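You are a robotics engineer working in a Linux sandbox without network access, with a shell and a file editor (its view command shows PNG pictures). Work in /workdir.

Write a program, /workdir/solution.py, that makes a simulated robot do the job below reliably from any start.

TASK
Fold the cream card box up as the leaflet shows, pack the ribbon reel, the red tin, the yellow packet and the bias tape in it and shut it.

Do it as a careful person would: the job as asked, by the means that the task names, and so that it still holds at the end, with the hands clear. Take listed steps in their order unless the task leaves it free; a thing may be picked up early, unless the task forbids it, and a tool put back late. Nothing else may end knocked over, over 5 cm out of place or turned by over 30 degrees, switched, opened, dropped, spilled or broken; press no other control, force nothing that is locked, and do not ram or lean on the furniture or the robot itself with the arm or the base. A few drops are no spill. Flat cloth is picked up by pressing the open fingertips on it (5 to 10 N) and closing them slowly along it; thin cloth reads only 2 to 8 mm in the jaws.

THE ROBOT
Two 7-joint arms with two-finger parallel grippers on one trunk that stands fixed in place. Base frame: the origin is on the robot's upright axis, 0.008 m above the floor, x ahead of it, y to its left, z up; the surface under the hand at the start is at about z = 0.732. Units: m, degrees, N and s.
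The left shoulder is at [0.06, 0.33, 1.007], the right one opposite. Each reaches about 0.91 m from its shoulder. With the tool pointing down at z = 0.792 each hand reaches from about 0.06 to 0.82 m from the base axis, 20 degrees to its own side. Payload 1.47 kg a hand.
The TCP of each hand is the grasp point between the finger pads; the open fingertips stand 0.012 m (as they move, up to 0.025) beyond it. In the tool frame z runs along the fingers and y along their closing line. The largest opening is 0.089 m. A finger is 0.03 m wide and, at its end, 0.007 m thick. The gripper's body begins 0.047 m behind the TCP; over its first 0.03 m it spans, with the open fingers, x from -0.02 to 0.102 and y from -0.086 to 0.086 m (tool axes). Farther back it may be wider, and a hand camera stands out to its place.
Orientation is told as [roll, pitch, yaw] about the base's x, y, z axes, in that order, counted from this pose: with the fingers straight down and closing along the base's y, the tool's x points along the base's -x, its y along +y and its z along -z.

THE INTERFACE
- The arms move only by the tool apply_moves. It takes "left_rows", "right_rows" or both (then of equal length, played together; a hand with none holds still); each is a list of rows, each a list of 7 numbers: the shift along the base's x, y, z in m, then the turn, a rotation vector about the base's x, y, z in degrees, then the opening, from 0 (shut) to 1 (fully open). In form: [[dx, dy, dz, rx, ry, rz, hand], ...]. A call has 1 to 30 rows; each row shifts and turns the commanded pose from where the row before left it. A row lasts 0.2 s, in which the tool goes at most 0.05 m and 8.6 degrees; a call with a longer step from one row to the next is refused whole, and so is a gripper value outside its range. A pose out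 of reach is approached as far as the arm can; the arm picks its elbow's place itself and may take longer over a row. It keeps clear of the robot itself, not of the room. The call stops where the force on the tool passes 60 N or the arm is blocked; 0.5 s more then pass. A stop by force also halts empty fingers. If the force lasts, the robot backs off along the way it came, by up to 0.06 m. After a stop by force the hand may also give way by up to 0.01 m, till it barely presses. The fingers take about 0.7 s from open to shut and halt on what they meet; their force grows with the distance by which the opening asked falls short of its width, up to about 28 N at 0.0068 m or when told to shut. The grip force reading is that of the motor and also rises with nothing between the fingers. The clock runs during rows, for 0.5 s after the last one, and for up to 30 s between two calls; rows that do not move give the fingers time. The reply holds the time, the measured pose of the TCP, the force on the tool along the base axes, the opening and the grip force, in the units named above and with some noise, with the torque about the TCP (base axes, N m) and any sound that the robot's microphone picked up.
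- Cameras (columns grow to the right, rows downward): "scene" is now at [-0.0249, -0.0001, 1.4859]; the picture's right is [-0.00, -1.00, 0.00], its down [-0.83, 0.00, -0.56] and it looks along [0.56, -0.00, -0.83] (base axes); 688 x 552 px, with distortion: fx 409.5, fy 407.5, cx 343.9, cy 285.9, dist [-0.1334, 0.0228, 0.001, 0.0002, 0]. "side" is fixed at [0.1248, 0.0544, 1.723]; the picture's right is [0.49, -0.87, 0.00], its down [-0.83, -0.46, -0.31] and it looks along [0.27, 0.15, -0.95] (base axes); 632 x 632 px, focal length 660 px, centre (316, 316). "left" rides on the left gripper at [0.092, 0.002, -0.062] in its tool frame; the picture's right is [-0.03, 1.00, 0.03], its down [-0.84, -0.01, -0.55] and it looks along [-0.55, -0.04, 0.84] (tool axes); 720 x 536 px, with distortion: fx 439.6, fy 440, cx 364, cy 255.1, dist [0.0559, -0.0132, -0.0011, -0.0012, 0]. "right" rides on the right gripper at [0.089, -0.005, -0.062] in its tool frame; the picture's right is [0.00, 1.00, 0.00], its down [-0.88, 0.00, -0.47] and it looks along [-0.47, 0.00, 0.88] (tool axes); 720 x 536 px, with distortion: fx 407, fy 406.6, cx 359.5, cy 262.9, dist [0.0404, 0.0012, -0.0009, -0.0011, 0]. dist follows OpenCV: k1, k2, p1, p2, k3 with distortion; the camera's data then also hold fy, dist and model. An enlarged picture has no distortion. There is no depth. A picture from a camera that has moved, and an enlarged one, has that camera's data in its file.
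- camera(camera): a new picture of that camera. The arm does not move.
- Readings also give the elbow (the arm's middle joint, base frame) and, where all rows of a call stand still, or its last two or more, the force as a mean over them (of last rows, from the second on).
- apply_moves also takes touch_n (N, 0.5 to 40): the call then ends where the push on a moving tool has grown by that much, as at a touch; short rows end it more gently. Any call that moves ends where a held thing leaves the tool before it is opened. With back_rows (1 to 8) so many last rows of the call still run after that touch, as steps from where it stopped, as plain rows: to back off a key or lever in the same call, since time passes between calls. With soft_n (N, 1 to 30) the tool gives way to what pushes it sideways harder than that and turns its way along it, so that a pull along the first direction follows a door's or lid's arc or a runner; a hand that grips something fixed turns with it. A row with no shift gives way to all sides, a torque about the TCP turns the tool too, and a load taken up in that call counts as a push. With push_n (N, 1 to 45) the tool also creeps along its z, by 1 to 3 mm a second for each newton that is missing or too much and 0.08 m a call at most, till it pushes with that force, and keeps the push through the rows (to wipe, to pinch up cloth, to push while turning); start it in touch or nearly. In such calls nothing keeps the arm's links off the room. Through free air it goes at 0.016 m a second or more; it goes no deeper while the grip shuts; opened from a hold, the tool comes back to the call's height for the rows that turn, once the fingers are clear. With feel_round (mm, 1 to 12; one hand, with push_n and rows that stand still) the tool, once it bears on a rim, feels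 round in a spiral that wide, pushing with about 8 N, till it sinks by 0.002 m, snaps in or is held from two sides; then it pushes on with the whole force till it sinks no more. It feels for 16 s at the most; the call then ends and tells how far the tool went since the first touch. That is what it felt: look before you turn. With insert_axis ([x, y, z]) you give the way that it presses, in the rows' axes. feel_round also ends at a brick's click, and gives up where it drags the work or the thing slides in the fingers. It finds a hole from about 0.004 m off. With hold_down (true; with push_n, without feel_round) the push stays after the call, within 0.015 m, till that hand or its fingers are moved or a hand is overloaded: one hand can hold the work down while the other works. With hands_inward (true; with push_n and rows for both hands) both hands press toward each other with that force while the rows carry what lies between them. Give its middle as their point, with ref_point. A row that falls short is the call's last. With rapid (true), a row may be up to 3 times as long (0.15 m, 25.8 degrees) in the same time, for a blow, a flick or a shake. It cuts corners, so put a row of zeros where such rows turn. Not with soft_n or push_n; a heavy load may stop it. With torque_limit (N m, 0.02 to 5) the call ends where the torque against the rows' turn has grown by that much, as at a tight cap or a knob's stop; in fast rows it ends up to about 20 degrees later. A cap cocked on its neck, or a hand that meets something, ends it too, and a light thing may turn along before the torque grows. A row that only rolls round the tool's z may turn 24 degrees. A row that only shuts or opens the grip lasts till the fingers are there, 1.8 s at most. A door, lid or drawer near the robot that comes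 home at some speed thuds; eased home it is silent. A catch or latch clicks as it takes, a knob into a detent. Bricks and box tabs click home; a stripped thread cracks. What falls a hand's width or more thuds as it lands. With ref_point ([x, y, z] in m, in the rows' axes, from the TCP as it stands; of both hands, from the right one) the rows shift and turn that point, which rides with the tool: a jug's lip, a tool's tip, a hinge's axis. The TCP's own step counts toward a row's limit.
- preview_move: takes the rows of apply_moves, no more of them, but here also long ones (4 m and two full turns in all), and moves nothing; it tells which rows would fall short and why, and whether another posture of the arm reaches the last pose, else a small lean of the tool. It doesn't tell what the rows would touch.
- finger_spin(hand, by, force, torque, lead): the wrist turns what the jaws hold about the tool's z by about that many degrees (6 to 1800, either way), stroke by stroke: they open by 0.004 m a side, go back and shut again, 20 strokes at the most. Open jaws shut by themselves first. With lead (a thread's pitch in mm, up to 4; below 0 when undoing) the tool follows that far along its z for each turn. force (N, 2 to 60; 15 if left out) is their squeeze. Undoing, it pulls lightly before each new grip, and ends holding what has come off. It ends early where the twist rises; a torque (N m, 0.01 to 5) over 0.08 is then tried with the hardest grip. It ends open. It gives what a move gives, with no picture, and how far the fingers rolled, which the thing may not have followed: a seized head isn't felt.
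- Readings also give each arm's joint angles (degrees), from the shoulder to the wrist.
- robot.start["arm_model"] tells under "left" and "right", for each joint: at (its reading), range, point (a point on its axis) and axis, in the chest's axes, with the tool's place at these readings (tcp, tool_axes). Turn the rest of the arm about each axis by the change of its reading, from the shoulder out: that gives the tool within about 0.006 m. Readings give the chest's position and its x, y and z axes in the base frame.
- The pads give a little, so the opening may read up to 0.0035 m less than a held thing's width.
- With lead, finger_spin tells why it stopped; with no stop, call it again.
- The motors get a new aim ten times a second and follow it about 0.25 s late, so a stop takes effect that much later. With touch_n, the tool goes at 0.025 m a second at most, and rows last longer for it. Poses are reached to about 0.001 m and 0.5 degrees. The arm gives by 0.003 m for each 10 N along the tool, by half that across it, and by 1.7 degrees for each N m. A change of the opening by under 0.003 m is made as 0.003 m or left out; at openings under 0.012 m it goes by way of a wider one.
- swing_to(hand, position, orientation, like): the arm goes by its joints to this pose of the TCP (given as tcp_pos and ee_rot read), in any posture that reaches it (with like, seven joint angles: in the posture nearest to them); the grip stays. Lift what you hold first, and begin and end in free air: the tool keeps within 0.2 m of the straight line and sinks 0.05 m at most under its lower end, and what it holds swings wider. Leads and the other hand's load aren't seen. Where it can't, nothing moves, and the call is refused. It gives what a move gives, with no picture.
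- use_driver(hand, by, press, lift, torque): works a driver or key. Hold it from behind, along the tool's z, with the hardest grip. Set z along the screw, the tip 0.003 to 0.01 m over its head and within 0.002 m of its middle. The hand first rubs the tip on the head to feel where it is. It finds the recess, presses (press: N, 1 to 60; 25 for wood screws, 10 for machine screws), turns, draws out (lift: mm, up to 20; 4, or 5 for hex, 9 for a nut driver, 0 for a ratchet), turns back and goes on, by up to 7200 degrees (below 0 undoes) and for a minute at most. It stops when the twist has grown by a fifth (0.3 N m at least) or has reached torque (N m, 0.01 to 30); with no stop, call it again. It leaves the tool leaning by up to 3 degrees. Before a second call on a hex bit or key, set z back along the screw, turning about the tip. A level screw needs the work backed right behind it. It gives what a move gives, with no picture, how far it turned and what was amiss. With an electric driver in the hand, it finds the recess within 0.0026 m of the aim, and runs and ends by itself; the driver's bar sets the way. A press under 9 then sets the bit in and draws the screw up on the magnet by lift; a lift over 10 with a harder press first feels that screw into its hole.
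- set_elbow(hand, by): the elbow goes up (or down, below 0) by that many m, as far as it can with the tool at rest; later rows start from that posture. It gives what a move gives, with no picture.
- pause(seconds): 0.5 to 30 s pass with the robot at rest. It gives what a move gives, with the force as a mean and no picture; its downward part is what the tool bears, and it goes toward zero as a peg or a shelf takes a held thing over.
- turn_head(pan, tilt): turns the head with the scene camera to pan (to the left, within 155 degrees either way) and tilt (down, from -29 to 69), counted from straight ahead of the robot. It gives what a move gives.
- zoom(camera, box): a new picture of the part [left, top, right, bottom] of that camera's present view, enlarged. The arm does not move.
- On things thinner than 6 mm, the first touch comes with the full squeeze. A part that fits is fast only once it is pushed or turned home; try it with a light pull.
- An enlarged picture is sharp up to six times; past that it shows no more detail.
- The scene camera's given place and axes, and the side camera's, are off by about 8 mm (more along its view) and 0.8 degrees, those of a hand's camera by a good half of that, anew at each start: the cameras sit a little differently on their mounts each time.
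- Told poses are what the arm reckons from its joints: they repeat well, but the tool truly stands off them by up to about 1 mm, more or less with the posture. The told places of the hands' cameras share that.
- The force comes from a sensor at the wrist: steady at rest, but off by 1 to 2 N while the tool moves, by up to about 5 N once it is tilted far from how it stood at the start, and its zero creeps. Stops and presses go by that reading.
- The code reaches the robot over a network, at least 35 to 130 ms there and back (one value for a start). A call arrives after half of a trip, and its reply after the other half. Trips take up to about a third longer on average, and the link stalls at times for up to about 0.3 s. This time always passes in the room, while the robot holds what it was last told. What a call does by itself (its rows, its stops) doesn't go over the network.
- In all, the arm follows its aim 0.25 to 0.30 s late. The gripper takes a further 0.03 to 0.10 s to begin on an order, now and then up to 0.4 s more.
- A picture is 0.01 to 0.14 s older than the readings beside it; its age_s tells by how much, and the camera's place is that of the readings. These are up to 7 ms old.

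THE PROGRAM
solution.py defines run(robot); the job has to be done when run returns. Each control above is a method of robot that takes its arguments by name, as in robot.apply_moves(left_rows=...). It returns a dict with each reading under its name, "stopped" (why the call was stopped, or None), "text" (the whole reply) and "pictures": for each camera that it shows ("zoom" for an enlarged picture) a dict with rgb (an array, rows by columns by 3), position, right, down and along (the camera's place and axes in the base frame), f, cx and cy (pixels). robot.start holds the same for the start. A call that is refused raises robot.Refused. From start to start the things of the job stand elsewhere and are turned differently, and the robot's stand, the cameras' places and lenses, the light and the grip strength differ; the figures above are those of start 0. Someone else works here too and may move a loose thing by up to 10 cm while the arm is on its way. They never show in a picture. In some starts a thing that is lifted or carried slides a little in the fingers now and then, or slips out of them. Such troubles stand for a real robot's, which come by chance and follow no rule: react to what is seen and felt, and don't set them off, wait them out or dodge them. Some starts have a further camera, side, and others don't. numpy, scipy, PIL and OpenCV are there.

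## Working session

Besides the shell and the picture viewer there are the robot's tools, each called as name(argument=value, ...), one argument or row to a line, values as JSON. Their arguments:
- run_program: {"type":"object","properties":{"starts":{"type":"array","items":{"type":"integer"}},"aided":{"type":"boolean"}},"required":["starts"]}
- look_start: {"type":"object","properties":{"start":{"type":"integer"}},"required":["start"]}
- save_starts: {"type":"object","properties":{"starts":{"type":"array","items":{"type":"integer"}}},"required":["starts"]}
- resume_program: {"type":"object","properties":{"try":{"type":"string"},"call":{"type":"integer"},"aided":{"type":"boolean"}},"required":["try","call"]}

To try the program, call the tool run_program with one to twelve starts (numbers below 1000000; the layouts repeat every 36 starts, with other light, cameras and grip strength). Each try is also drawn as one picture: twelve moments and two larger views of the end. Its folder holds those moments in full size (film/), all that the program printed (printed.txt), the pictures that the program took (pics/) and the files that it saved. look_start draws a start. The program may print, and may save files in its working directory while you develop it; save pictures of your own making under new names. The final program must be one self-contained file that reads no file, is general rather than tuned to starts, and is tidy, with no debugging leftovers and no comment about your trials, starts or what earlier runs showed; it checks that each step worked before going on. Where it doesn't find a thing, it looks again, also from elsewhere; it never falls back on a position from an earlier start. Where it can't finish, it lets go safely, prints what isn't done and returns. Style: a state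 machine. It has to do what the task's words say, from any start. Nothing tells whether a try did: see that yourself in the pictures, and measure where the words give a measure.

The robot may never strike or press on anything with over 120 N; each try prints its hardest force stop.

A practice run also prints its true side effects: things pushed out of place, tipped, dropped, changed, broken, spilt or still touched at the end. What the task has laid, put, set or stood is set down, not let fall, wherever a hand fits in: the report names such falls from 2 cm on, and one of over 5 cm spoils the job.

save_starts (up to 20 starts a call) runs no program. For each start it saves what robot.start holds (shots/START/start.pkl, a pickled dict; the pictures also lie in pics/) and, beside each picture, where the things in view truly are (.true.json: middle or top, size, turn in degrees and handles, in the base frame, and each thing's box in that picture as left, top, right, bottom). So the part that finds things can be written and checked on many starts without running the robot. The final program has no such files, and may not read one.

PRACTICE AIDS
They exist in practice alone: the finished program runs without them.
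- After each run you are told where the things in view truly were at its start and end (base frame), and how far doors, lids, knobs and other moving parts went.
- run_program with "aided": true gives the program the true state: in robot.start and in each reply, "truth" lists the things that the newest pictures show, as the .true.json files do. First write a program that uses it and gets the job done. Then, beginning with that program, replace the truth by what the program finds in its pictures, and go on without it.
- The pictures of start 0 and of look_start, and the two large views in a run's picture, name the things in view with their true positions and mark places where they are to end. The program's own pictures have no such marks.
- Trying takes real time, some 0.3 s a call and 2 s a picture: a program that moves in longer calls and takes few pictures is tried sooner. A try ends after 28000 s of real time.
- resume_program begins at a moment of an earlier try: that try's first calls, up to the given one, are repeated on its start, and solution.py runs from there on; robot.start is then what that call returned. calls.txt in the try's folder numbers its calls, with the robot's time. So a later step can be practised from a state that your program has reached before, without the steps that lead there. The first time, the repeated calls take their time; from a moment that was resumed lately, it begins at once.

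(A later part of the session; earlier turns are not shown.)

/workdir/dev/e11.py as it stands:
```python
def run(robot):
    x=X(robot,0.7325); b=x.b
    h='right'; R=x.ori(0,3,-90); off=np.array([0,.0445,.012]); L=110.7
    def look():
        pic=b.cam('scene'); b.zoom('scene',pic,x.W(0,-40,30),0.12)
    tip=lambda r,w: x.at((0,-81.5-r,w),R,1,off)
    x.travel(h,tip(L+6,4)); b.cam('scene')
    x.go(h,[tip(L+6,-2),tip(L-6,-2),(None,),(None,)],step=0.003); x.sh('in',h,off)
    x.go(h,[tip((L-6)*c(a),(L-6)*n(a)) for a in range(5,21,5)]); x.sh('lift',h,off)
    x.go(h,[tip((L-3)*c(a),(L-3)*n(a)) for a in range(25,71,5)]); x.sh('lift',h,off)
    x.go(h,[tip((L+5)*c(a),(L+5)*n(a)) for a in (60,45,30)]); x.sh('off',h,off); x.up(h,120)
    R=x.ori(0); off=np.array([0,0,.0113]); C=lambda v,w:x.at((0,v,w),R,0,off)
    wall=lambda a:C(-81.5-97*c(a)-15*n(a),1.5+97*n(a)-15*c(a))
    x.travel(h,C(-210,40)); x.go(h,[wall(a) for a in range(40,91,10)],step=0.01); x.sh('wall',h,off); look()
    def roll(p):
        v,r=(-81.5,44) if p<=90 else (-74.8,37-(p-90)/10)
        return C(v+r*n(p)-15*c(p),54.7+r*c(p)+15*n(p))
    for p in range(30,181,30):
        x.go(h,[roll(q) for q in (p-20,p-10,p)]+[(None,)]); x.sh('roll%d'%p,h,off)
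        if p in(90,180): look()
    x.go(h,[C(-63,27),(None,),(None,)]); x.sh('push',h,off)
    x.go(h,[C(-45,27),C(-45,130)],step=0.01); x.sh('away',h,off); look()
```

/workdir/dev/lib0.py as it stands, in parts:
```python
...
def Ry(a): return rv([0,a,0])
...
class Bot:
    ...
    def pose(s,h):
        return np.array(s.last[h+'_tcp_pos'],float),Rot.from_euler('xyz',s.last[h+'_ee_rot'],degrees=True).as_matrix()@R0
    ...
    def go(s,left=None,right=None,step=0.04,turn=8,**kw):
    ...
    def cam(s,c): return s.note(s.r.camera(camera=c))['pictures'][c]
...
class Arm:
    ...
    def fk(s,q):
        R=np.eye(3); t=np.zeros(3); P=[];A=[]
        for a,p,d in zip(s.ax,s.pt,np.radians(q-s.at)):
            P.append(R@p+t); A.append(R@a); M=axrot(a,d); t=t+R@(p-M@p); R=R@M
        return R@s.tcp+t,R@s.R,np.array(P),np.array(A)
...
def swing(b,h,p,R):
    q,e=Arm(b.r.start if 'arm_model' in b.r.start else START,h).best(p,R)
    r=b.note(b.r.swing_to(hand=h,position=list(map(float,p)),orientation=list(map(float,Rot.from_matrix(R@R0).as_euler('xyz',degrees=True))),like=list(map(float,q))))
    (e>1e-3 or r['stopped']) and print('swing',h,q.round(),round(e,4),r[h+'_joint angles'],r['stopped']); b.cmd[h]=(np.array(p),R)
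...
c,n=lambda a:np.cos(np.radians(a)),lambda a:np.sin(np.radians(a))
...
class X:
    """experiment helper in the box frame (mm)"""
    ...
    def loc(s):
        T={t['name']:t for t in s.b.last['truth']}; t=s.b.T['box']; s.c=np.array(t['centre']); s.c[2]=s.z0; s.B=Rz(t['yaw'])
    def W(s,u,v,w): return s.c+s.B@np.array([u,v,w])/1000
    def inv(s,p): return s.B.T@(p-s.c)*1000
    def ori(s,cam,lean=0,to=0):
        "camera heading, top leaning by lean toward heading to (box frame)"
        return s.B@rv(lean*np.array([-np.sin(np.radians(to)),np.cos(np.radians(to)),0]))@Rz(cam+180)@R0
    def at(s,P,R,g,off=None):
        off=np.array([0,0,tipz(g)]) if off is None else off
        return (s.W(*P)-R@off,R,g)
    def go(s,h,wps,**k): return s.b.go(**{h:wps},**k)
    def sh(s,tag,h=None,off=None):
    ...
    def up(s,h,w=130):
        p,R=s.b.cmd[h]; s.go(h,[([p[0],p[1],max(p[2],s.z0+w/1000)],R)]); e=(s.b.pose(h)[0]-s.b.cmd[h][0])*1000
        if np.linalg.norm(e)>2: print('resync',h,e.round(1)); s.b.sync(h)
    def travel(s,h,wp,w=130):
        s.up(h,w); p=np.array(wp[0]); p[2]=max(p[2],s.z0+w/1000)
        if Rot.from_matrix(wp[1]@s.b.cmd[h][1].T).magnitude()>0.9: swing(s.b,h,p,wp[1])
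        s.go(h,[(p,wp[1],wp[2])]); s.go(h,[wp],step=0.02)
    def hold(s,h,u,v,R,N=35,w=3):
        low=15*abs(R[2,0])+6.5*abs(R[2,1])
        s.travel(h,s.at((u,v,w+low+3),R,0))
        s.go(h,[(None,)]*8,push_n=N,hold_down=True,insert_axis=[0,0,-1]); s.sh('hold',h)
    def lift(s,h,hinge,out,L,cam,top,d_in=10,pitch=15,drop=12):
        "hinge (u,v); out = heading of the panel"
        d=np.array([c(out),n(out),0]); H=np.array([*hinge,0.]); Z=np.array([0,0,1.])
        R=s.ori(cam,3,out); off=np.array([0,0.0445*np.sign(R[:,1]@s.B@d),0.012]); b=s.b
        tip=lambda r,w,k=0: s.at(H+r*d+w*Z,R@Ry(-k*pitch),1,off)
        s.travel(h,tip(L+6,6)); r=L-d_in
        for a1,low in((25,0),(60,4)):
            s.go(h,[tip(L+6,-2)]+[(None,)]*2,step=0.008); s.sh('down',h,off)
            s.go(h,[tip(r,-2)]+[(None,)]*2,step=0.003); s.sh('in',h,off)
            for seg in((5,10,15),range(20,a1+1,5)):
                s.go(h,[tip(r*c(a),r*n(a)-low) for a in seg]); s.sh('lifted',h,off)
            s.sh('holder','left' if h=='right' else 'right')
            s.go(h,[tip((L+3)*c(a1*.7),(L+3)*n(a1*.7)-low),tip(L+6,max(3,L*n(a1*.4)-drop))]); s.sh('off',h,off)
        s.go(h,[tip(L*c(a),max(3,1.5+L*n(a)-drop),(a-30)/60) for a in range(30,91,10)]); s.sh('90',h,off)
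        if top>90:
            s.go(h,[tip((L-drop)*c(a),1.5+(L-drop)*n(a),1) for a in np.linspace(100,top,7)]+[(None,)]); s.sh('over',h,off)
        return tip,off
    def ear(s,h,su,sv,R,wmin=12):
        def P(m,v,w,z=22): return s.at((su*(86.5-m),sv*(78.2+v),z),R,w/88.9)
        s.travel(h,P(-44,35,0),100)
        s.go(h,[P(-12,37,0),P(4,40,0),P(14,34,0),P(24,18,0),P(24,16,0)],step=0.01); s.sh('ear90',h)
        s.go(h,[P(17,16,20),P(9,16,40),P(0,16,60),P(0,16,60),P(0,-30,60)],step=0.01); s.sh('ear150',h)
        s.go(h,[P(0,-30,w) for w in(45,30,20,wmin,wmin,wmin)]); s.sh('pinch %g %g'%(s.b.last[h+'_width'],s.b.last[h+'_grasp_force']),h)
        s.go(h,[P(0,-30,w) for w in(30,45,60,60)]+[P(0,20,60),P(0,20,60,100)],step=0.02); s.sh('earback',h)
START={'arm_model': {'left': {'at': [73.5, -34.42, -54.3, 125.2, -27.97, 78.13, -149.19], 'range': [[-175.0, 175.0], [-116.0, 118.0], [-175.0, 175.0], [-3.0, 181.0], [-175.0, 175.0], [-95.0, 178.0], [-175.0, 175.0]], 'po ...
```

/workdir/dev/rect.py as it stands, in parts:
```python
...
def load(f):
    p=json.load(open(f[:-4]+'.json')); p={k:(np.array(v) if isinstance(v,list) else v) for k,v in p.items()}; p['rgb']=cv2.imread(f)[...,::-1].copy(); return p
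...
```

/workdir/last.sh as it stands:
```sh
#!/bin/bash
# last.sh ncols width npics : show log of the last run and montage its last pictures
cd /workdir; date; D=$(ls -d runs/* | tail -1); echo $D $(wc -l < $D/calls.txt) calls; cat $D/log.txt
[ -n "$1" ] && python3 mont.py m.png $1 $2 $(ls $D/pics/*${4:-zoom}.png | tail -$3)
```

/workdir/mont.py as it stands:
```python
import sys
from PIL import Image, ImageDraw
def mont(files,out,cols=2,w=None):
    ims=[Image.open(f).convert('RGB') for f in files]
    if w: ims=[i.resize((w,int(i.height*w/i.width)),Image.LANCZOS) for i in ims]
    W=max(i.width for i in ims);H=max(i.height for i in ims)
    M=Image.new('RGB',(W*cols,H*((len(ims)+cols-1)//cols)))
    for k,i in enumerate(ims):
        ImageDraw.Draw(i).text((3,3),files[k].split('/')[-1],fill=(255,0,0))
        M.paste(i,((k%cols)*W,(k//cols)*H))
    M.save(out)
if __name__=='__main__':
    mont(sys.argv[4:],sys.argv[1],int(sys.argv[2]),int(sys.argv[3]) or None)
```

```bash
cd /workdir
python3 - <<'E'
s=open('dev/lib0.py').read()
a=s.index("    def lift(s,h"); b=s.index("    def ear(s,h")
new='''    def load(s,h,wp,F):
        A=Arm(START,h); x,M,P,Ax=A.fk(np.array(s.b.last[h+'_joint angles'])); J=np.cross(Ax,x-P).T; z=wp[1][:,2]; F=s.B@F
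        return (wp[0]-(J@(np.array([1.3,.85,.7,1.15,2.5,2.15,2])*(J.T@F))+.14*F+.13*z*(z@F))/1000,wp[1],wp[2])
    def pry(s,h,hinge,out,L,cam,a1,Fr=15,pitch=15):
        d=np.array([c(out),n(out),0]); H=np.array([*hinge,0.]); Z=np.array([0,0,1.])
        R=s.ori(cam,3,out); off=np.array([0,0.0445*np.sign(R[:,1]@s.B@d),0.012]); b=s.b
        tip=lambda r,w,k=0: s.at(H+r*d+w*Z,R@Ry(-k*pitch),1,off)
        s.travel(h,tip(L+6,5))
        s.go(h,[s.load(h,tip(L+6,0),4*Z),s.load(h,tip(L+2,0),4*Z+d),s.load(h,tip(L-1,0),Fr*d+3*Z)]+[(None,)]*2,step=0.003); s.sh('in',h,off)
        p,M=b.pose(h); q=s.inv(p+M@off)-H; r=q@d
        for seg in np.array_split(np.arange(4,a1+1,4),3):
            s.go(h,[s.load(h,tip(r*c(a),q[2]+r*n(a)),Fr*(c(a)*d+n(a)*Z)+min(a/15,1)*210/L*(n(a)*d-c(a)*Z)) for a in seg]); s.sh('lifted',h,off)
        s.go(h,[tip((L+3)*c(a1*.8),(L+3)*n(a1*.8)),tip(L+6,L*n(a1*.4))]); s.sh('off',h,off)
        return tip,off
    def lift(s,h,hinge,out,L,cam,top,drop=12,a1=48,**k):
        tip,off=s.pry(h,hinge,out,L,cam,a1,**k)
        s.go(h,[tip(L+5,L*n(18)-drop)])
        s.go(h,[tip((L-6)*c(a),(L-6)*n(a)-drop+2) for a in (20,30,40)]); s.sh('40',h,off)
        s.go(h,[tip(L*c(a)-3,1.5+L*n(a)-drop,(a-40)/50) for a in range(50,91,10)]); s.sh('90',h,off)
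        s.go(h,[tip((L-drop)*c(a),1.5+(L-drop)*n(a),1) for a in np.linspace(100,top,7)]+[(None,)]); s.sh('over',h,off)
        return tip,off
'''
s=s[:a]+new+s[b:]
open('dev/lib0.py','w').write(s)
s=open('dev/e11.py').read()
a=s.index("    x.travel(h,tip(L+6,4))"); b=s.index("    x.go(h,[tip((L+5)")
s=s[:a]+'''    b.cam('scene'); x.pry(h,(0,-138),-90,54.2,0,56,Fr=14)
    x.go(h,[tip(L+5,2)]); x.go(h,[tip((L-8)*c(a),(L-8)*n(a)-12) for a in range(10,31,5)]); x.sh('lift',h,off)
    x.go(h,[tip((L-8)*c(a),(L-8)*n(a)-12) for a in range(35,81,5)]); x.sh('lift',h,off)
'''+s[b:]
open('dev/e11.py','w').write(s)
E
cat dev/lib0.py dev/e11.py > solution.py
```

```text
(no output)
```

resume_program(
  try="021_start22",
  call=82,
  aided=true,
)

```text
start 22: the program ran to its end; ended at 194 s after 34 calls; force stops 0; side effects: notions box is still touched; picture: runs/025_start22/film.png
truly, at the start (base frame, m): cream card box middle [0.445, 0.124, 0.734], turned -7.0 degrees; ribbon reel middle [0.332, -0.173, 0.742], turned -69.0 degrees; cream card box inside top [0.445, 0.126, 0.736], turned -7.0 degrees; red tin middle [0.593, -0.119, 0.741], turned 35.0 degrees; yellow packet middle [0.392, -0.145, 0.741], turned -53.0 degrees; bias tape middle [0.491, -0.148, 0.741], turned -74.0 degrees; cream card box back wall middle [0.457, 0.231, 0.734], turned to -0.0 degrees (shut 90.0, open 0.0); cream card box left side middle [0.332, 0.137, 0.734], turned to -0.0 degrees (shut 90.0, open 0.0); cream card box left back ear middle [0.345, 0.244, 0.734], turned to 0.0 degrees (shut 90.0, open 0.0); cream card box right side middle [0.557, 0.111, 0.734], turned to -0.0 degrees (shut 90.0, open 0.0); cream card box front wall middle [0.432, 0.016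, 0.734], turned to -0.0 degrees (shut 90.0, open 0.0); cream card box right back ear middle [0.569, 0.218, 0.734], turned to 0.0 degrees (shut 90.0, open 0.0); cream card box wall top middle [0.429, -0.013, 0.734], turned to -0.0 degrees (shut 90.0, open 0.0); cream card box left front ear middle [0.32, 0.03, 0.734], turned to -0.0 degrees (shut 90.0, open 0.0); cream card box lid middle [0.469, 0.334, 0.734], turned to 0.0 degrees (shut 90.0, open 0.0); cream card box right front ear middle [0.545, 0.004, 0.734], turned to -0.0 degrees (shut 90.0, open 0.0)
truly, at the end (base frame, m): cream card box middle [0.45, 0.126, 0.734], turned -8.0 degrees; ribbon reel middle [0.332, -0.173, 0.742], turned -69.0 degrees; cream card box inside top [0.45, 0.128, 0.736], turned -8.0 degrees; red tin middle [0.593, -0.119, 0.741], turned 35.0 degrees; yellow packet middle [0.392, -0.145, 0.741], turned -53.0 degrees; bias tape middle [0.491, -0.148, 0.741], turned -74.0 degrees; cream card box back wall middle [0.464, 0.233, 0.734], turned to 0.0 degrees (shut 90.0, open 0.0); cream card box right back ear middle [0.538, 0.192, 0.773], turned to 91.5 degrees (shut 90.0, open 0.0); cream card box left back ear middle [0.383, 0.212, 0.773], turned to 93.3 degrees (shut 90.0, open 0.0); cream card box wall top middle [0.436, 0.024, 0.779], turned to 144.0 degrees (shut 90.0, open 0.0); cream card box right side middle [0.551, 0.112, 0.756], turned to 53.6 degrees (shut 90.0, open 0.0); cream card box left side middle [0.349, 0.14, 0.756], turned to 54.1 degrees (shut 90.0, open 0.0); cream card box inner wall middle [0.438, 0.044, 0.758], turned to 22.4 degrees (shut 90.0, open 0.0); cream card box front wall middle [0.437, 0.033, 0.758], turned to 62.2 degrees (shut 90.0, open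 0.0); cream card box right front ear middle [0.53, 0.06, 0.766], turned to 144.5 degrees (shut 90.0, open 0.0); cream card box left front ear middle [0.355, 0.084, 0.765], turned to 145.0 degrees (shut 90.0, open 0.0)
truly, parts that move: cream card box back wall turns from 90 (shut) to 0 (open) degrees: -0 at the start, -0 to -0 on the way, 0 at the end; cream card box left side turns from 90 (shut) to 0 (open) degrees: -0 at the start, -0 to 69.9 on the way, 54.1 at the end; cream card box left back ear turns from 90 (shut) to 0 (open) degrees: 0 at the start, 0 to 93.3 on the way, 93.3 at the end; cream card box right side turns from 90 (shut) to 0 (open) degrees: -0 at the start, -0 to 68 on the way, 53.6 at the end; cream card box front wall turns from 90 (shut) to 0 (open) degrees: -0 at the start, -0 to 109.1 on the way, 62.2 at the end; cream card box right back ear turns from 90 (shut) to 0 (open) degrees: 0 at the start, 0 to 91.5 on the way, 91.5 at the end; cream card box wall top turns from 90 (shut) to 0 (open) degrees: -0 at the start, -0 to 144 on the way, 144 at the end; cream card box left front ear turns from 90 (shut) to 0 (open) degrees: -0 at the start, -0 to 172 on the way, 145 at the end
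```

```bash
cd /workdir && ./last.sh 2 500 4
```

```text
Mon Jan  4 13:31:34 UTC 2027
runs/025_start22 116 calls
in [ -0.5 -191. 0.1] F[-0.2 -9.6 1.2] Sr=68 Sl=70 EFr=91 EFl=93 EBr=92 EBl=93 box [0. 0. 1.] -8 0
lifted [ -0.5 -187.5 19.2] F[ -0.9 -10.8 1.8] F=2 T=9 I=8 box [-0. 1. 1.] -8 0
lifted [ -0.4 -178.9 33.7] F[ 0.5 -10.2 3.9] F=-0 T=20 I=18
lifted [ -0.5 -169.5 42.8] F[ 1. -10.3 7.6] T=22 I=31
off [ 0.6 -198.7 20.8] F[-0.1 -0.2 0. ] T=5 I=10
lift [ 0.3 -174.2 38.3] F[ 0.3 -3.7 0.2] F=8 T=16 I=23
lift [ 0.3 -100.8 89.5] F[ 0.1 -2.3 1.1] F=60 T=18 I=24
off [ 0.6 -182.8 58. ] F[-0.1 0.1 0.3] F=26 T=7 I=11
wall [ 0.4 -97. 98.6] F[ 0.7 -1.4 0.8] F=77 T=12 I=17 box [1. 1. 1.] -8 0
roll30 [ -0. -72.5 99.5] F[ 0.4 -1.1 0.2] EFr=96 EFl=95 F=91
roll60 [ 0.6 -51.4 90.3] F[ 1. -1.5 2.7] Sr=66 Sl=68 EFr=118 EFl=121 F=99 T=20 I=24
roll90 [ 0.5 -36.2 72.5] F[ 0.2 -0.8 4.9] Sr=65 Sl=65 EFr=146 EFl=146 F=106 T=40 I=29
roll120 [ 0.7 -33.5 56.7] F[0.1 2.8 7.9] Sr=62 Sl=62 EFr=162 EFl=162 F=109 T=70 I=26
roll150 [ 0.6 -36.9 47.5] F[-1.1 6.4 15.7] Sr=60 Sl=61 EFr=172 EFl=172 T=104 I=15
roll180 [ -0.4 -59.8 25.6] F[-0.1 -0.1 0.1] Sr=56 Sl=56 EFr=147 EFl=147 F=65 T=144 I=22
push [ 0.5 -62.7 26.8] F[-0.4 1.7 1.3] Sr=54 Sl=54 EFr=145 EFl=145 F=63
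away [ 0.6 -45.5 129.8] F[ 0.4 0.1 -0.3]
```

```bash
cd /workdir
cat > dev/e9.py <<'E'
def run(robot):
    z0=[t for t in robot.start['truth'] if t['name']=='cream card box'][0]['foot_top_z'][0]
    x=X(robot,z0); b=x.b; h='left'
    R=x.ori(-90,25,-90); Z=np.array([0,0,1.])
    swing(b,'left',x.W(0,200,250),x.ori(90)); swing(b,'right',x.W(0,-200,200),R); b.cam('side')
    x.hold('right',0,-30,R,N=40)
    for su in (1,-1):
        x.loc(); d=np.array([su,0,0.])
        tip,off=x.lift('left',(su*86.5,40),90-90*su,53.2,90,140)
        for top in (150,160,170):
            x.go(h,[x.load(h,tip(41*c(a),5+41*n(a),1),(5 if a<140 else 10)*(n(a)*d-c(a)*Z)) for a in range(90,top+1,10)]+[(None,)]); x.sh('top%d'%top,h,off)
            x.go(h,[tip(41*c(a),5+41*n(a),1) for a in range(top,59,-10)]); x.sh('rest')
        x.up('left',90)
E
cat dev/lib0.py dev/e9.py > solution.py; cat > lastn.sh <<'E'
#!/bin/bash
cd /workdir; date; N=$(ls runs | tail -1 | cut -d_ -f1); for D in runs/${N}_*; do echo == $D $(wc -l < $D/calls.txt) calls; grep -E "${1:-.}" $D/log.txt; done
E
chmod +x lastn.sh
```

```text
(no output)
```

run_program(
  starts=[22,12,58],
  aided=true,
)

```text
start 22: the program ran to its end; ended at 90 s after 45 calls; force stops 0; side effects: notions box is still touched; picture: runs/026_start22/film.png
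truly, at the start (base frame, m): cream card box middle [0.445, 0.124, 0.734], turned -7.0 degrees; ribbon reel middle [0.332, -0.173, 0.742], turned -69.0 degrees; cream card box inside top [0.445, 0.126, 0.736], turned -7.0 degrees; red tin middle [0.593, -0.119, 0.741], turned 35.0 degrees; yellow packet middle [0.392, -0.145, 0.741], turned -53.0 degrees; bias tape middle [0.491, -0.148, 0.741], turned -74.0 degrees; cream card box back wall middle [0.457, 0.231, 0.734], turned to -0.0 degrees (shut 90.0, open 0.0); cream card box left side middle [0.332, 0.137, 0.734], turned to -0.0 degrees (shut 90.0, open 0.0); cream card box left back ear middle [0.345, 0.244, 0.734], turned to 0.0 degrees (shut 90.0, open 0.0); cream card box right side middle [0.557, 0.111, 0.734], turned to -0.0 degrees (shut 90.0, open 0.0); cream card box front wall middle [0.432, 0.016, 0.734], turned to -0.0 degrees (shut 90.0, open 0.0); cream card box right back ear middle [0.569, 0.218, 0.734], turned to 0.0 degrees (shut 90.0, open 0.0); cream card box wall top middle [0.429, -0.013, 0.734], turned to -0.0 degrees (shut 90.0, open 0.0); cream card box left front ear middle [0.32, 0.03, 0.734], turned to -0.0 degrees (shut 90.0, open 0.0); cream card box lid middle [0.469, 0.334, 0.734], turned to 0.0 degrees (shut 90.0, open 0.0); cream card box right front ear middle [0.545, 0.004, 0.734], turned to -0.0 degrees (shut 90.0, open 0.0)
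truly, at the end (base frame, m): cream card box middle [0.446, 0.125, 0.734], turned -7.0 degrees; ribbon reel middle [0.332, -0.173, 0.742], turned -69.0 degrees; cream card box inside top [0.447, 0.127, 0.736], turned -7.0 degrees; red tin middle [0.593, -0.119, 0.741], turned 35.0 degrees; yellow packet middle [0.392, -0.145, 0.741], turned -53.0 degrees; bias tape middle [0.491, -0.148, 0.741], turned -74.0 degrees; cream card box front wall middle [0.434, 0.018, 0.734], turned to 0.0 degrees (shut 90.0, open 0.0); cream card box left side middle [0.359, 0.135, 0.761], turned to 87.1 degrees (shut 90.0, open 0.0); cream card box right side middle [0.534, 0.115, 0.761], turned to 85.2 degrees (shut 90.0, open 0.0); cream card box left back ear middle [0.354, 0.238, 0.76], turned to -36.0 degrees (shut 90.0, open 0.0); cream card box wall top middle [0.43, -0.012, 0.734], turned to 0.0 degrees (shut 90.0, open 0.0); cream card box right front ear middle [0.536, 0.01, 0.759], turned to -28.4 degrees (shut 90.0, open 0.0); cream card box left front ear middle [0.33, 0.036, 0.76], turned to -36.0 degrees (shut 90.0, open 0.0); cream card box back wall middle [0.459, 0.233, 0.734], turned to 0.0 degrees (shut 90.0, open 0.0); cream card box inner wall middle [0.427, -0.041, 0.734], turned to -0.0 degrees (shut 90.0, open 0.0); cream card box right back ear middle [0.56, 0.217, 0.759], turned to -28.4 degrees (shut 90.0, open 0.0)
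truly, parts that move: cream card box back wall turns from 90 (shut) to 0 (open) degrees: -0 at the start, -0 to -0 on the way, 0 at the end; cream card box left side turns from 90 (shut) to 0 (open) degrees: -0 at the start, -0 to 160.6 on the way, 87.1 at the end; cream card box left back ear turns from 90 (shut) to 0 (open) degrees: 0 at the start, -74.7 to 0 on the way, -36 at the end; cream card box right side turns from 90 (shut) to 0 (open) degrees: -0 at the start, -0 to 150.8 on the way, 85.2 at the end; cream card box front wall turns from 90 (shut) to 0 (open) degrees: -0 at the start, -0 to -0 on the way, 0 at the end; cream card box right back ear turns from 90 (shut) to 0 (open) degrees: 0 at the start, -40.1 to 0 on the way, -28.4 at the end; cream card box wall top turns from 90 (shut) to 0 (open) degrees: -0 at the start, -0 to -0 on the way, 0 at the end; cream card box left front ear turns from 90 (shut) to 0 (open) degrees: -0 at the start, -74.8 to -0 on the way, -36 at the end

start 12: the program ran to its end; ended at 91 s after 45 calls; force stops 0; side effects: notions box is still touched; picture: runs/026_start12/film.png
truly, at the start (base frame, m): cream card box middle [0.416, 0.115, 0.733], turned -1.0 degrees; ribbon reel middle [0.551, -0.164, 0.741], turned -68.0 degrees; cream card box inside top [0.416, 0.117, 0.734], turned -1.0 degrees; red tin middle [0.431, -0.237, 0.74], turned -45.0 degrees; yellow packet middle [0.578, -0.232, 0.74], turned -11.0 degrees; bias tape middle [0.377, -0.128, 0.74], turned 127.0 degrees; cream card box left side middle [0.303, 0.118, 0.733], turned to -0.0 degrees (shut 90.0, open 0.0); cream card box front wall middle [0.414, 0.007, 0.733], turned to -0.0 degrees (shut 90.0, open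 0.0); cream card box left front ear middle [0.301, 0.01, 0.733], turned to -0.0 degrees (shut 90.0, open 0.0); cream card box wall top middle [0.413, -0.023, 0.733], turned to -0.0 degrees (shut 90.0, open 0.0); cream card box back wall middle [0.418, 0.224, 0.733], turned to -0.0 degrees (shut 90.0, open 0.0); cream card box left back ear middle [0.305, 0.225, 0.733], turned to 0.0 degrees (shut 90.0, open 0.0); cream card box right side middle [0.529, 0.113, 0.733], turned to -0.0 degrees (shut 90.0, open 0.0); cream card box inner wall middle [0.413, -0.052, 0.733], turned to -0.0 degrees (shut 90.0, open 0.0); cream card box right front ear middle [0.527, 0.006, 0.733], turned to -0.0 degrees (shut 90.0, open 0.0); cream card box right back ear middle [0.531, 0.221, 0.733], turned to 0.0 degrees (shut 90.0, open 0.0)
truly, at the end (base frame, m): cream card box middle [0.425, 0.121, 0.733], turned -1.0 degrees; ribbon reel middle [0.551, -0.164, 0.741], turned -68.0 degrees; cream card box inside top [0.425, 0.123, 0.734], turned -1.0 degrees; red tin middle [0.431, -0.237, 0.74], turned -45.0 degrees; yellow packet middle [0.578, -0.232, 0.74], turned -11.0 degrees; bias tape middle [0.377, -0.128, 0.74], turned 127.0 degrees; cream card box front wall middle [0.423, 0.013, 0.733], turned to 0.0 degrees (shut 90.0, open 0.0); cream card box right side middle [0.514, 0.119, 0.759], turned to 85.8 degrees (shut 90.0, open 0.0); cream card box wall top middle [0.422, -0.017, 0.733], turned to -0.0 degrees (shut 90.0, open 0.0); cream card box left side middle [0.312, 0.123, 0.733], turned to 0.5 degrees (shut 90.0, open 0.0); cream card box left back ear middle [0.314, 0.231, 0.733], turned to 0.0 degrees (shut 90.0, open 0.0); cream card box right front ear middle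 [0.528, 0.016, 0.758], turned to -33.4 degrees (shut 90.0, open 0.0); cream card box inner wall middle [0.422, -0.047, 0.733], turned to -0.0 degrees (shut 90.0, open 0.0); cream card box left front ear middle [0.31, 0.016, 0.733], turned to 0.0 degrees (shut 90.0, open 0.0); cream card box back wall middle [0.427, 0.229, 0.733], turned to 0.0 degrees (shut 90.0, open 0.0); cream card box right back ear middle [0.532, 0.221, 0.758], turned to -33.4 degrees (shut 90.0, open 0.0)
truly, parts that move: cream card box left side turns from 90 (shut) to 0 (open) degrees: -0 at the start, -0 to 16 on the way, 0.5 at the end; cream card box front wall turns from 90 (shut) to 0 (open) degrees: -0 at the start, -0 to -0 on the way, 0 at the end; cream card box left front ear turns from 90 (shut) to 0 (open) degrees: -0 at the start, -0 to -0 on the way, 0 at the end; cream card box wall top turns from 90 (shut) to 0 (open) degrees: -0 at the start, -0 to -0 on the way, -0 at the end; cream card box back wall turns from 90 (shut) to 0 (open) degrees: -0 at the start, -0 to -0 on the way, 0 at the end; cream card box left back ear turns from 90 (shut) to 0 (open) degrees: 0 at the start, 0 to 0 on the way, 0 at the end; cream card box right side turns from 90 (shut) to 0 (open) degrees: -0 at the start, -0 to 152.4 on the way, 85.8 at the end; cream card box inner wall turns from 90 (shut) to 0 (open) degrees: -0 at the start, -0 to -0 on the way, -0 at the end

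start 58: the program ran to its end; ended at 90 s after 45 calls; force stops 0; side effects: notions box is still touched; picture: runs/026_start58/film.png
truly, at the start (base frame, m): cream card box middle [0.445, 0.124, 0.734], turned -7.0 degrees; ribbon reel middle [0.332, -0.173, 0.742], turned -69.0 degrees; cream card box inside top [0.445, 0.126, 0.736], turned -7.0 degrees; red tin middle [0.593, -0.119, 0.741], turned 35.0 degrees; yellow packet middle [0.392, -0.145, 0.741], turned -53.0 degrees; bias tape middle [0.491, -0.148, 0.741], turned -74.0 degrees; cream card box back wall middle [0.457, 0.231, 0.734], turned to -0.0 degrees (shut 90.0, open 0.0); cream card box left side middle [0.332, 0.137, 0.734], turned to -0.0 degrees (shut 90.0, open 0.0); cream card box right side middle [0.557, 0.111, 0.734], turned to -0.0 degrees (shut 90.0, open 0.0); cream card box front wall middle [0.432, 0.016, 0.734], turned to -0.0 degrees (shut 90.0, open 0.0); cream card box left back ear middle [0.345, 0.244, 0.734], turned to 0.0 degrees (shut 90.0, open 0.0); cream card box right back ear middle [0.569, 0.218, 0.734], turned to 0.0 degrees (shut 90.0, open 0.0); cream card box wall top middle [0.429, -0.013, 0.734], turned to -0.0 degrees (shut 90.0, open 0.0); cream card box left front ear middle [0.32, 0.03, 0.734], turned to -0.0 degrees (shut 90.0, open 0.0); cream card box right front ear middle [0.545, 0.004, 0.734], turned to -0.0 degrees (shut 90.0, open 0.0); cream card box inner wall middle [0.426, -0.043, 0.734], turned to -0.0 degrees (shut 90.0, open 0.0)
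truly, at the end (base frame, m): cream card box middle [0.458, 0.131, 0.734], turned -6.0 degrees; ribbon reel middle [0.332, -0.173, 0.742], turned -69.0 degrees; cream card box inside top [0.458, 0.132, 0.736], turned -6.0 degrees; red tin middle [0.593, -0.119, 0.741], turned 35.0 degrees; yellow packet middle [0.392, -0.145, 0.741], turned -53.0 degrees; bias tape middle [0.491, -0.148, 0.741], turned -74.0 degrees; cream card box front wall middle [0.447, 0.023, 0.734], turned to 0.0 degrees (shut 90.0, open 0.0); cream card box right side middle [0.547, 0.121, 0.761], turned to 83.5 degrees (shut 90.0, open 0.0); cream card box wall top middle [0.444, -0.007, 0.734], turned to -0.0 degrees (shut 90.0, open 0.0); cream card box left side middle [0.346, 0.142, 0.737], turned to 5.2 degrees (shut 90.0, open 0.0); cream card box left back ear middle [0.357, 0.249, 0.736], turned to 0.0 degrees (shut 90.0, open 0.0); cream card box right front ear middle [0.546, 0.015, 0.759], turned to -20.1 degrees (shut 90.0, open 0.0); cream card box inner wall middle [0.441, -0.036, 0.734], turned to -0.0 degrees (shut 90.0, open 0.0); cream card box back wall middle [0.469, 0.238, 0.734], turned to 0.0 degrees (shut 90.0, open 0.0); cream card box left front ear middle [0.335, 0.035, 0.736], turned to 0.0 degrees (shut 90.0, open 0.0); cream card box right back ear middle [0.568, 0.226, 0.759], turned to -20.0 degrees (shut 90.0, open 0.0)
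truly, parts that move: cream card box back wall turns from 90 (shut) to 0 (open) degrees: -0 at the start, -0 to -0 on the way, 0 at the end; cream card box left side turns from 90 (shut) to 0 (open) degrees: -0 at the start, -0 to 17.3 on the way, 5.2 at the end; cream card box right side turns from 90 (shut) to 0 (open) degrees: -0 at the start, -0 to 149.5 on the way, 83.5 at the end; cream card box front wall turns from 90 (shut) to 0 (open) degrees: -0 at the start, -0 to -0 on the way, 0 at the end; cream card box left back ear turns from 90 (shut) to 0 (open) degrees: 0 at the start, 0 to 0 on the way, 0 at the end; cream card box right back ear turns from 90 (shut) to 0 (open) degrees: 0 at the start, -35.6 to 0 on the way, -20 at the end; cream card box wall top turns from 90 (shut) to 0 (open) degrees: -0 at the start, -0 to -0 on the way, -0 at the end; cream card box left front ear turns from 90 (shut) to 0 (open) degrees: -0 at the start, -0 to -0 on the way, 0 at the end
```

```bash
cd /workdir && ./lastn.sh
```

```text
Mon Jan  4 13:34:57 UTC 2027
== runs/026_start12 45 calls
hold [ 2.3 -27.4 8.8] F[-10.6 -10.4 41.3] box [3. 3. 2.] -1 0
in [139. 41.1 0.5] F[13.3 1.2 1.9] box [-0. 1. 2.] -1 0
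lifted [136.4 42.1 13.9] F[13.5 2.4 -0.9] Sr=15
lifted [130.4 42.5 27.2] F[12.8 2.8 2.8] Sr=31 box [-0. 1. 2.] 0 0
lifted [121.1 42.3 39. ] F[11.1 3.2 6.2] Sr=47
off [145.7 39. 17.2] F[0.1 0.2 0. ] Sr=19
40 [126.4 39.9 22.1] F[5. 1. 0.5] Sr=40
90 [84.9 38.9 42.6] F[ 3.8 -1.1 -1.5] Sr=93
over [59.1 38.6 32. ] F[ 4.3 -0.2 3.6] Sr=135 EFr=-2 EBr=-2
top150 [54. 39.8 29.8] F[ 6. 0. 11.4] Sr=143 EFr=-16 EBr=-16
rest Sr=76 EFr=-5 EBr=-5
top160 [54. 39.6 26.6] F[ 7.3 -0.2 15.8] Sr=147 EFr=-27 EBr=-27
rest Sr=81 EFr=-12 EBr=-12 box [-0. 2. 2.] 0 0
top170 [54.6 39.2 21.9] F[ 9.1 -0.8 17.5] Sr=152 EFr=-46 EBr=-46
rest Sr=86 EFr=-33 EBr=-33
in [-135.7 40.6 0.8] F[-9. 1.8 3.8] box [3. 0. 2.] -1 0
lifted [-129.9 41.6 15.4] F[-8.1 2.8 -1.9] Sl=16 box [6. 0. 2.] -1 0
lifted [-120.9 38.9 28.7] F[ 0. 0. -0.2] Sl=0 box [6. 1. 2.] -1 0
lifted [-114.5 39.9 36.9] F[-0.1 -0.1 -0.2]
off [-145.6 40.3 17.7] F[-0.4 -0.1 -0.3]
40 [-122.2 40.6 20.3] F[-0.2 -0.2 -0.1]
90 [-84.2 39.9 43.6] F[-0.1 0. -0.3]
over [-55. 40.3 28.4] F[-0.1 -0.1 -0.2]
top150 [-50.6 40.5 23.2] F[-0.1 -0.2 -0.3]
rest
top160 [-49. 39.9 16.3] F[-0.1 -0.1 -0.1]
rest
top170 [-48. 39.6 8.9] F[-0.1 -0.1 0. ]
rest
== runs/026_start22 45 calls
hold [ 3.6 -26. 7.8] F[-7.9 -9.4 39.9] box [0. 0. 1.] -7 0
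in [138.5 40.3 0.1] F[14.4 0.2 2. ]
lifted [135.9 40.4 15.2] F[14.8 -0.2 0.4] Sr=17 box [0. 0. 1.] -6 0
lifted [129.8 40.3 28.1] F[13.5 -0.4 3.5] Sr=32
lifted [120.8 40.5 38.6] F[11.7 0. 6.4] Sr=47
off [145.9 40.6 17.7] F[0.3 0.1 0. ] Sr=20
40 [126.2 41.2 22.8] F[6.2 0.9 1. ] Sr=40
90 [86.4 41.3 44.1] F[ 4.2 -0.3 -0.3] Sr=91
over [58.7 40.7 32.5] F[3.6 0.2 4.1] Sr=135 EFr=-1 EBr=-1
top150 [53.5 40. 29.9] F[ 6.2 0.5 11.1] Sr=142 EFr=-14 EBr=-14
rest Sr=75 EFr=-4 EBr=-4
top160 [53.7 39.6 26.7] F[ 7.2 -1.4 15.9] Sr=146 EFr=-25 EBr=-25
rest Sr=80 EFr=-11 EBr=-11 box [-0. 1. 1.] -6 0
top170 [54.7 39. 22.3] F[ 8.1 -1.5 19. ] Sr=151 EFr=-40 EBr=-40
rest Sr=85 EFr=-28 EBr=-28
in [-138.2 40.3 0.3] F[-12.3 -0.9 0.3] box [0. 0. 1.] -6 0
lifted [-135.4 40.4 16.1] F[-15.2 -0.1 0.3] Sl=18
lifted [-129.2 40.5 28.9] F[-12.3 -0.3 2.8] Sl=33
lifted [-120.4 40.5 39.1] F[-10.3 0.9 5.2] Sl=47 box [1. 0. 1.] -6 0
off [-145.4 39.4 19.1] F[ 0.1 0.1 -0.1] Sl=19
40 [-126.2 40.5 20.1] F[-7.1 1.1 1.9] Sl=39
90 [-85.1 39.7 42.6] F[-4.1 -0.1 -1.6] Sl=92
over [-56.9 39.7 30.8] F[-6.3 -0.9 5.8] Sl=138 EFl=-6 EBl=-5 box [1. 0. 1.] -7 0
top150 [-50.9 40.9 29.7] F[-6.9 -0.5 14.4] Sl=144 EFl=-19 EBl=-19
rest Sl=76 EFl=-7 EBl=-7
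top160 [-49.7 40.3 25.6] F[-9. 0.1 19.8] Sl=150 EFl=-36 EBl=-36
rest Sl=82 EFl=-21 EBl=-21
top170 [-49.5 39.5 16.6] F[-9.5 -0.1 17.8] Sl=161 EFl=-75 EBl=-75
rest Sl=87 EFl=-36 EBl=-36
== runs/026_start58 45 calls
hold [ 5.8 -23.8 8.3] F[-5. -6.6 40.9] box [6. 7. 1.] -7 0
in [137.3 43.3 -0.1] F[10.4 2.7 4.4] box [-1. 1. 1.] -6 0
lifted [133.2 45.1 12.6] F[12.8 4.1 -0.6] Sr=14 box [-2. 2. 1.] -5 0
lifted [128. 45.4 24.8] F[12.2 4. 2.2] Sr=28 box [-3. 2. 1.] -5 0
lifted [119.2 45. 36.9] F[11. 4.4 5.7] Sr=45
off [146.6 40.5 18.9] F[-0.2 0.1 0.3] Sr=18 box [-2. 2. 1.] -5 0
40 [125.8 40.6 22.7] F[ 5.1 -0.3 0.2] Sr=36
90 [84.8 39.3 43.5] F[ 2.8 -1.4 -1. ] Sr=89
over [57. 39.2 32.1] F[ 1.9 -1.3 3.9] Sr=133
top150 [51.7 39.4 28.9] F[ 4.1 0. 10.5] Sr=142 EFr=-14 EBr=-14
rest Sr=74 EFr=-2 EBr=-2
top160 [52.4 38.9 25.3] F[ 6.4 -1.9 14.2] Sr=146 EFr=-23 EBr=-23
rest Sr=79 EFr=-9 EBr=-9
top170 [53.4 38.6 21.8] F[ 5.7 -2.3 18.9] Sr=150 EFr=-36 EBr=-36 box [-2. 3. 1.] -5 0
rest Sr=84 EFr=-20 EBr=-20
in [-134.2 41.1 1.5] F[-6.3 2.3 -0.3] Sl=2 box [ 4. -1. 1.] -5 0
lifted [-127.6 40.9 15.6] F[-7.7 1.7 -1.9] Sl=17 box [ 8. -2. 1.] -6 0
lifted [-117.6 39.5 29.2] F[-0.1 -0. 0.1] Sl=5
lifted [-111.5 40. 37.5] F[-0. 0.1 0.2]
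off [-145.2 40.1 18.5] F[-0.3 0.4 0. ]
40 [-122.1 39.9 20.8] F[-0.3 -0. 0.2]
90 [-83.3 39.4 43.2] F[-0.2 -0.1 0.1]
over [-54.3 39.2 28.9] F[-0.1 0.1 0.3]
top150 [-50. 40.1 23.2] F[ 0. -0.3 0. ]
rest box [ 8. -1. 1.] -6 0
top160 [-47.8 39.9 16.4] F[-0.1 -0. 0.3]
rest
top170 [-47.3 39.6 8.8] F[-0.2 -0.1 0.3]
rest
```

```bash
cd /workdir
python3 - <<'E'
s=open('dev/lib0.py').read()
a=s.index("    def hold(s,h"); b=s.index("    def load(s,h")
new='''    def hold(s,h,u,v,R,N=35,w=3):
        low=13*abs(R[2,0])+6.5*abs(R[2,1])
        s.travel(h,s.at((u,v,w+low+5),R,0)); s.seat=s.at((u,v,w+low),R,0); s.go(h,[s.seat]); s.press(h,[0,0,N])
    def press(s,h,F):
        s.go(h,[s.load(h,s.seat,F),(None,),(None,)],step=0.005); s.sh('hold',h)
'''
s=s[:a]+new+s[b:]
s=s.replace("""a in np.linspace(100,top,7)]+[(None,)]); s.sh('over',h,off)
        return tip,off""","""a in range(100,131,10)]+[s.load(h,tip((L-drop)*c(a),5+(L-drop)*n(a),1),f*(n(a)*d-c(a)*Z)) for a,f in zip(np.linspace(135,top,4),np.linspace(5,Fo,4))]+[(None,)]*2); s.sh('over',h,off)
        s.go(h,[tip((L-drop)*c(a),5+(L-drop)*n(a),1) for a in range(top,59,-10)]); s.sh('rest'); s.up(h,90)""")
s=s.replace("def lift(s,h,hinge,out,L,cam,top,drop=12,a1=48,**k):","def lift(s,h,hinge,out,L,cam,top,Fo=6,drop=12,a1=48,**k):\n        d=np.array([c(out),n(out),0]); Z=np.array([0,0,1.])")
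s=s.replace("np.arange(4,a1+1,4),3)","np.arange(4,a1+1,4),1)")
s=s.replace("s.travel(h,P(-44,35,0),100)","s.travel(h,P(-50,35,0),100)")
open('dev/lib0.py','w').write(s)
s=open('dev/e11.py').read()
s=s.replace("""def run(robot):
    x=X(robot,0.7325); b=x.b
""","""def front(x):
    b=x.b
""")
open('dev/front.py','w').write(s)
E
cat > dev/e13.py <<'E'
def run(robot):
    z0=[t for t in robot.start['truth'] if t['name']=='cream card box'][0]['foot_top_z'][0]
    x=X(robot,z0); b=x.b; h='left'
    R=x.ori(-90,25,-90); Z=np.array([0,0,1.])
    swing(b,'left',x.W(0,200,250),x.ori(90)); swing(b,'right',x.W(0,-200,200),R); b.cam('side')
    x.hold('right',0,-30,R,N=42)
    for su in (1,-1):
        x.press('right',[-6*su,0,42]); x.loc(); x.lift('left',(su*86.5,38),90-90*su,53.2,90,148,Fo=19)
    for su in (1,-1):
        x.loc(); x.ear('left',su,1,x.ori(90))
    x.up('right'); x.travel('right',x.at((0,-200,130),x.ori(-90),0))
    x.loc(); x.hold('left',0,45,x.ori(90,20,90),N=40); b.cam('side')
    for su in (1,-1):
        x.loc(); x.ear('right',su,-1,x.ori(-90))
    x.press('left',[0,5,40]); x.loc(); front(x)
E
cat dev/lib0.py dev/front.py dev/e13.py > solution.py
```

```text
(no output)
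```

run_program(
  starts=[58],
  aided=true,
)

```text
start 58: the program ran to its end; ended at 186 s after 106 calls; force stops 0; side effects: notions box is still touched; notions box left back ear is still touched; picture: runs/027_start58/film.png
truly, at the start (base frame, m): cream card box middle [0.445, 0.124, 0.734], turned -7.0 degrees; ribbon reel middle [0.332, -0.173, 0.742], turned -69.0 degrees; cream card box inside top [0.445, 0.126, 0.736], turned -7.0 degrees; red tin middle [0.593, -0.119, 0.741], turned 35.0 degrees; yellow packet middle [0.392, -0.145, 0.741], turned -53.0 degrees; bias tape middle [0.491, -0.148, 0.741], turned -74.0 degrees; cream card box back wall middle [0.457, 0.231, 0.734], turned to -0.0 degrees (shut 90.0, open 0.0); cream card box left side middle [0.332, 0.137, 0.734], turned to -0.0 degrees (shut 90.0, open 0.0); cream card box right side middle [0.557, 0.111, 0.734], turned to -0.0 degrees (shut 90.0, open 0.0); cream card box front wall middle [0.432, 0.016, 0.734], turned to -0.0 degrees (shut 90.0, open 0.0); cream card box left back ear middle [0.345, 0.244, 0.734], turned to 0.0 degrees (shut 90.0, open 0.0); cream card box right back ear middle [0.569, 0.218, 0.734], turned to 0.0 degrees (shut 90.0, open 0.0); cream card box wall top middle [0.429, -0.013, 0.734], turned to -0.0 degrees (shut 90.0, open 0.0); cream card box left front ear middle [0.32, 0.03, 0.734], turned to -0.0 degrees (shut 90.0, open 0.0); cream card box right front ear middle [0.545, 0.004, 0.734], turned to -0.0 degrees (shut 90.0, open 0.0); cream card box inner wall middle [0.426, -0.043, 0.734], turned to -0.0 degrees (shut 90.0, open 0.0)
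truly, at the end (base frame, m): cream card box middle [0.447, 0.122, 0.734], turned 11.0 degrees; ribbon reel middle [0.332, -0.173, 0.742], turned -69.0 degrees; cream card box inside top [0.447, 0.124, 0.736], turned 11.0 degrees; red tin middle [0.593, -0.119, 0.741], turned 35.0 degrees; yellow packet middle [0.392, -0.145, 0.741], turned -53.0 degrees; bias tape middle [0.491, -0.148, 0.741], turned -74.0 degrees; cream card box back wall middle [0.427, 0.229, 0.734], turned to 0.3 degrees (shut 90.0, open 0.0); cream card box left back ear middle [0.365, 0.186, 0.77], turned to 91.3 degrees (shut 90.0, open 0.0); cream card box right back ear middle [0.504, 0.211, 0.771], turned to 91.8 degrees (shut 90.0, open 0.0); cream card box inner wall middle [0.464, 0.035, 0.799], turned to 13.0 degrees (shut 90.0, open 0.0); cream card box left side middle [0.352, 0.104, 0.759], turned to 67.3 degrees (shut 90.0, open 0.0); cream card box right side middle [0.544, 0.14, 0.758], turned to 64.2 degrees (shut 90.0, open 0.0); cream card box wall top middle [0.468, 0.013, 0.78], turned to 73.9 degrees (shut 90.0, open 0.0); cream card box left front ear middle [0.392, 0.036, 0.77], turned to 96.6 degrees (shut 90.0, open 0.0); cream card box front wall middle [0.465, 0.026, 0.756], turned to 53.5 degrees (shut 90.0, open 0.0); cream card box right front ear middle [0.532, 0.06, 0.771], turned to 92.2 degrees (shut 90.0, open 0.0)
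truly, parts that move: cream card box back wall turns from 90 (shut) to 0 (open) degrees: -0 at the start, -0 to 0.3 on the way, 0.3 at the end; cream card box left side turns from 90 (shut) to 0 (open) degrees: -0 at the start, -0 to 144.8 on the way, 67.3 at the end; cream card box right side turns from 90 (shut) to 0 (open) degrees: -0 at the start, -0 to 144.6 on the way, 64.2 at the end; cream card box front wall turns from 90 (shut) to 0 (open) degrees: -0 at the start, -0 to 107.3 on the way, 53.5 at the end; cream card box left back ear turns from 90 (shut) to 0 (open) degrees: 0 at the start, -22.2 to 172 on the way, 91.3 at the end; cream card box right back ear turns from 90 (shut) to 0 (open) degrees: 0 at the start, -21.5 to 172 on the way, 91.8 at the end; cream card box wall top turns from 90 (shut) to 0 (open) degrees: -0 at the start, -0 to 137.6 on the way, 73.9 at the end; cream card box left front ear turns from 90 (shut) to 0 (open) degrees: -0 at the start, -22.3 to 172 on the way, 96.6 at the end
```

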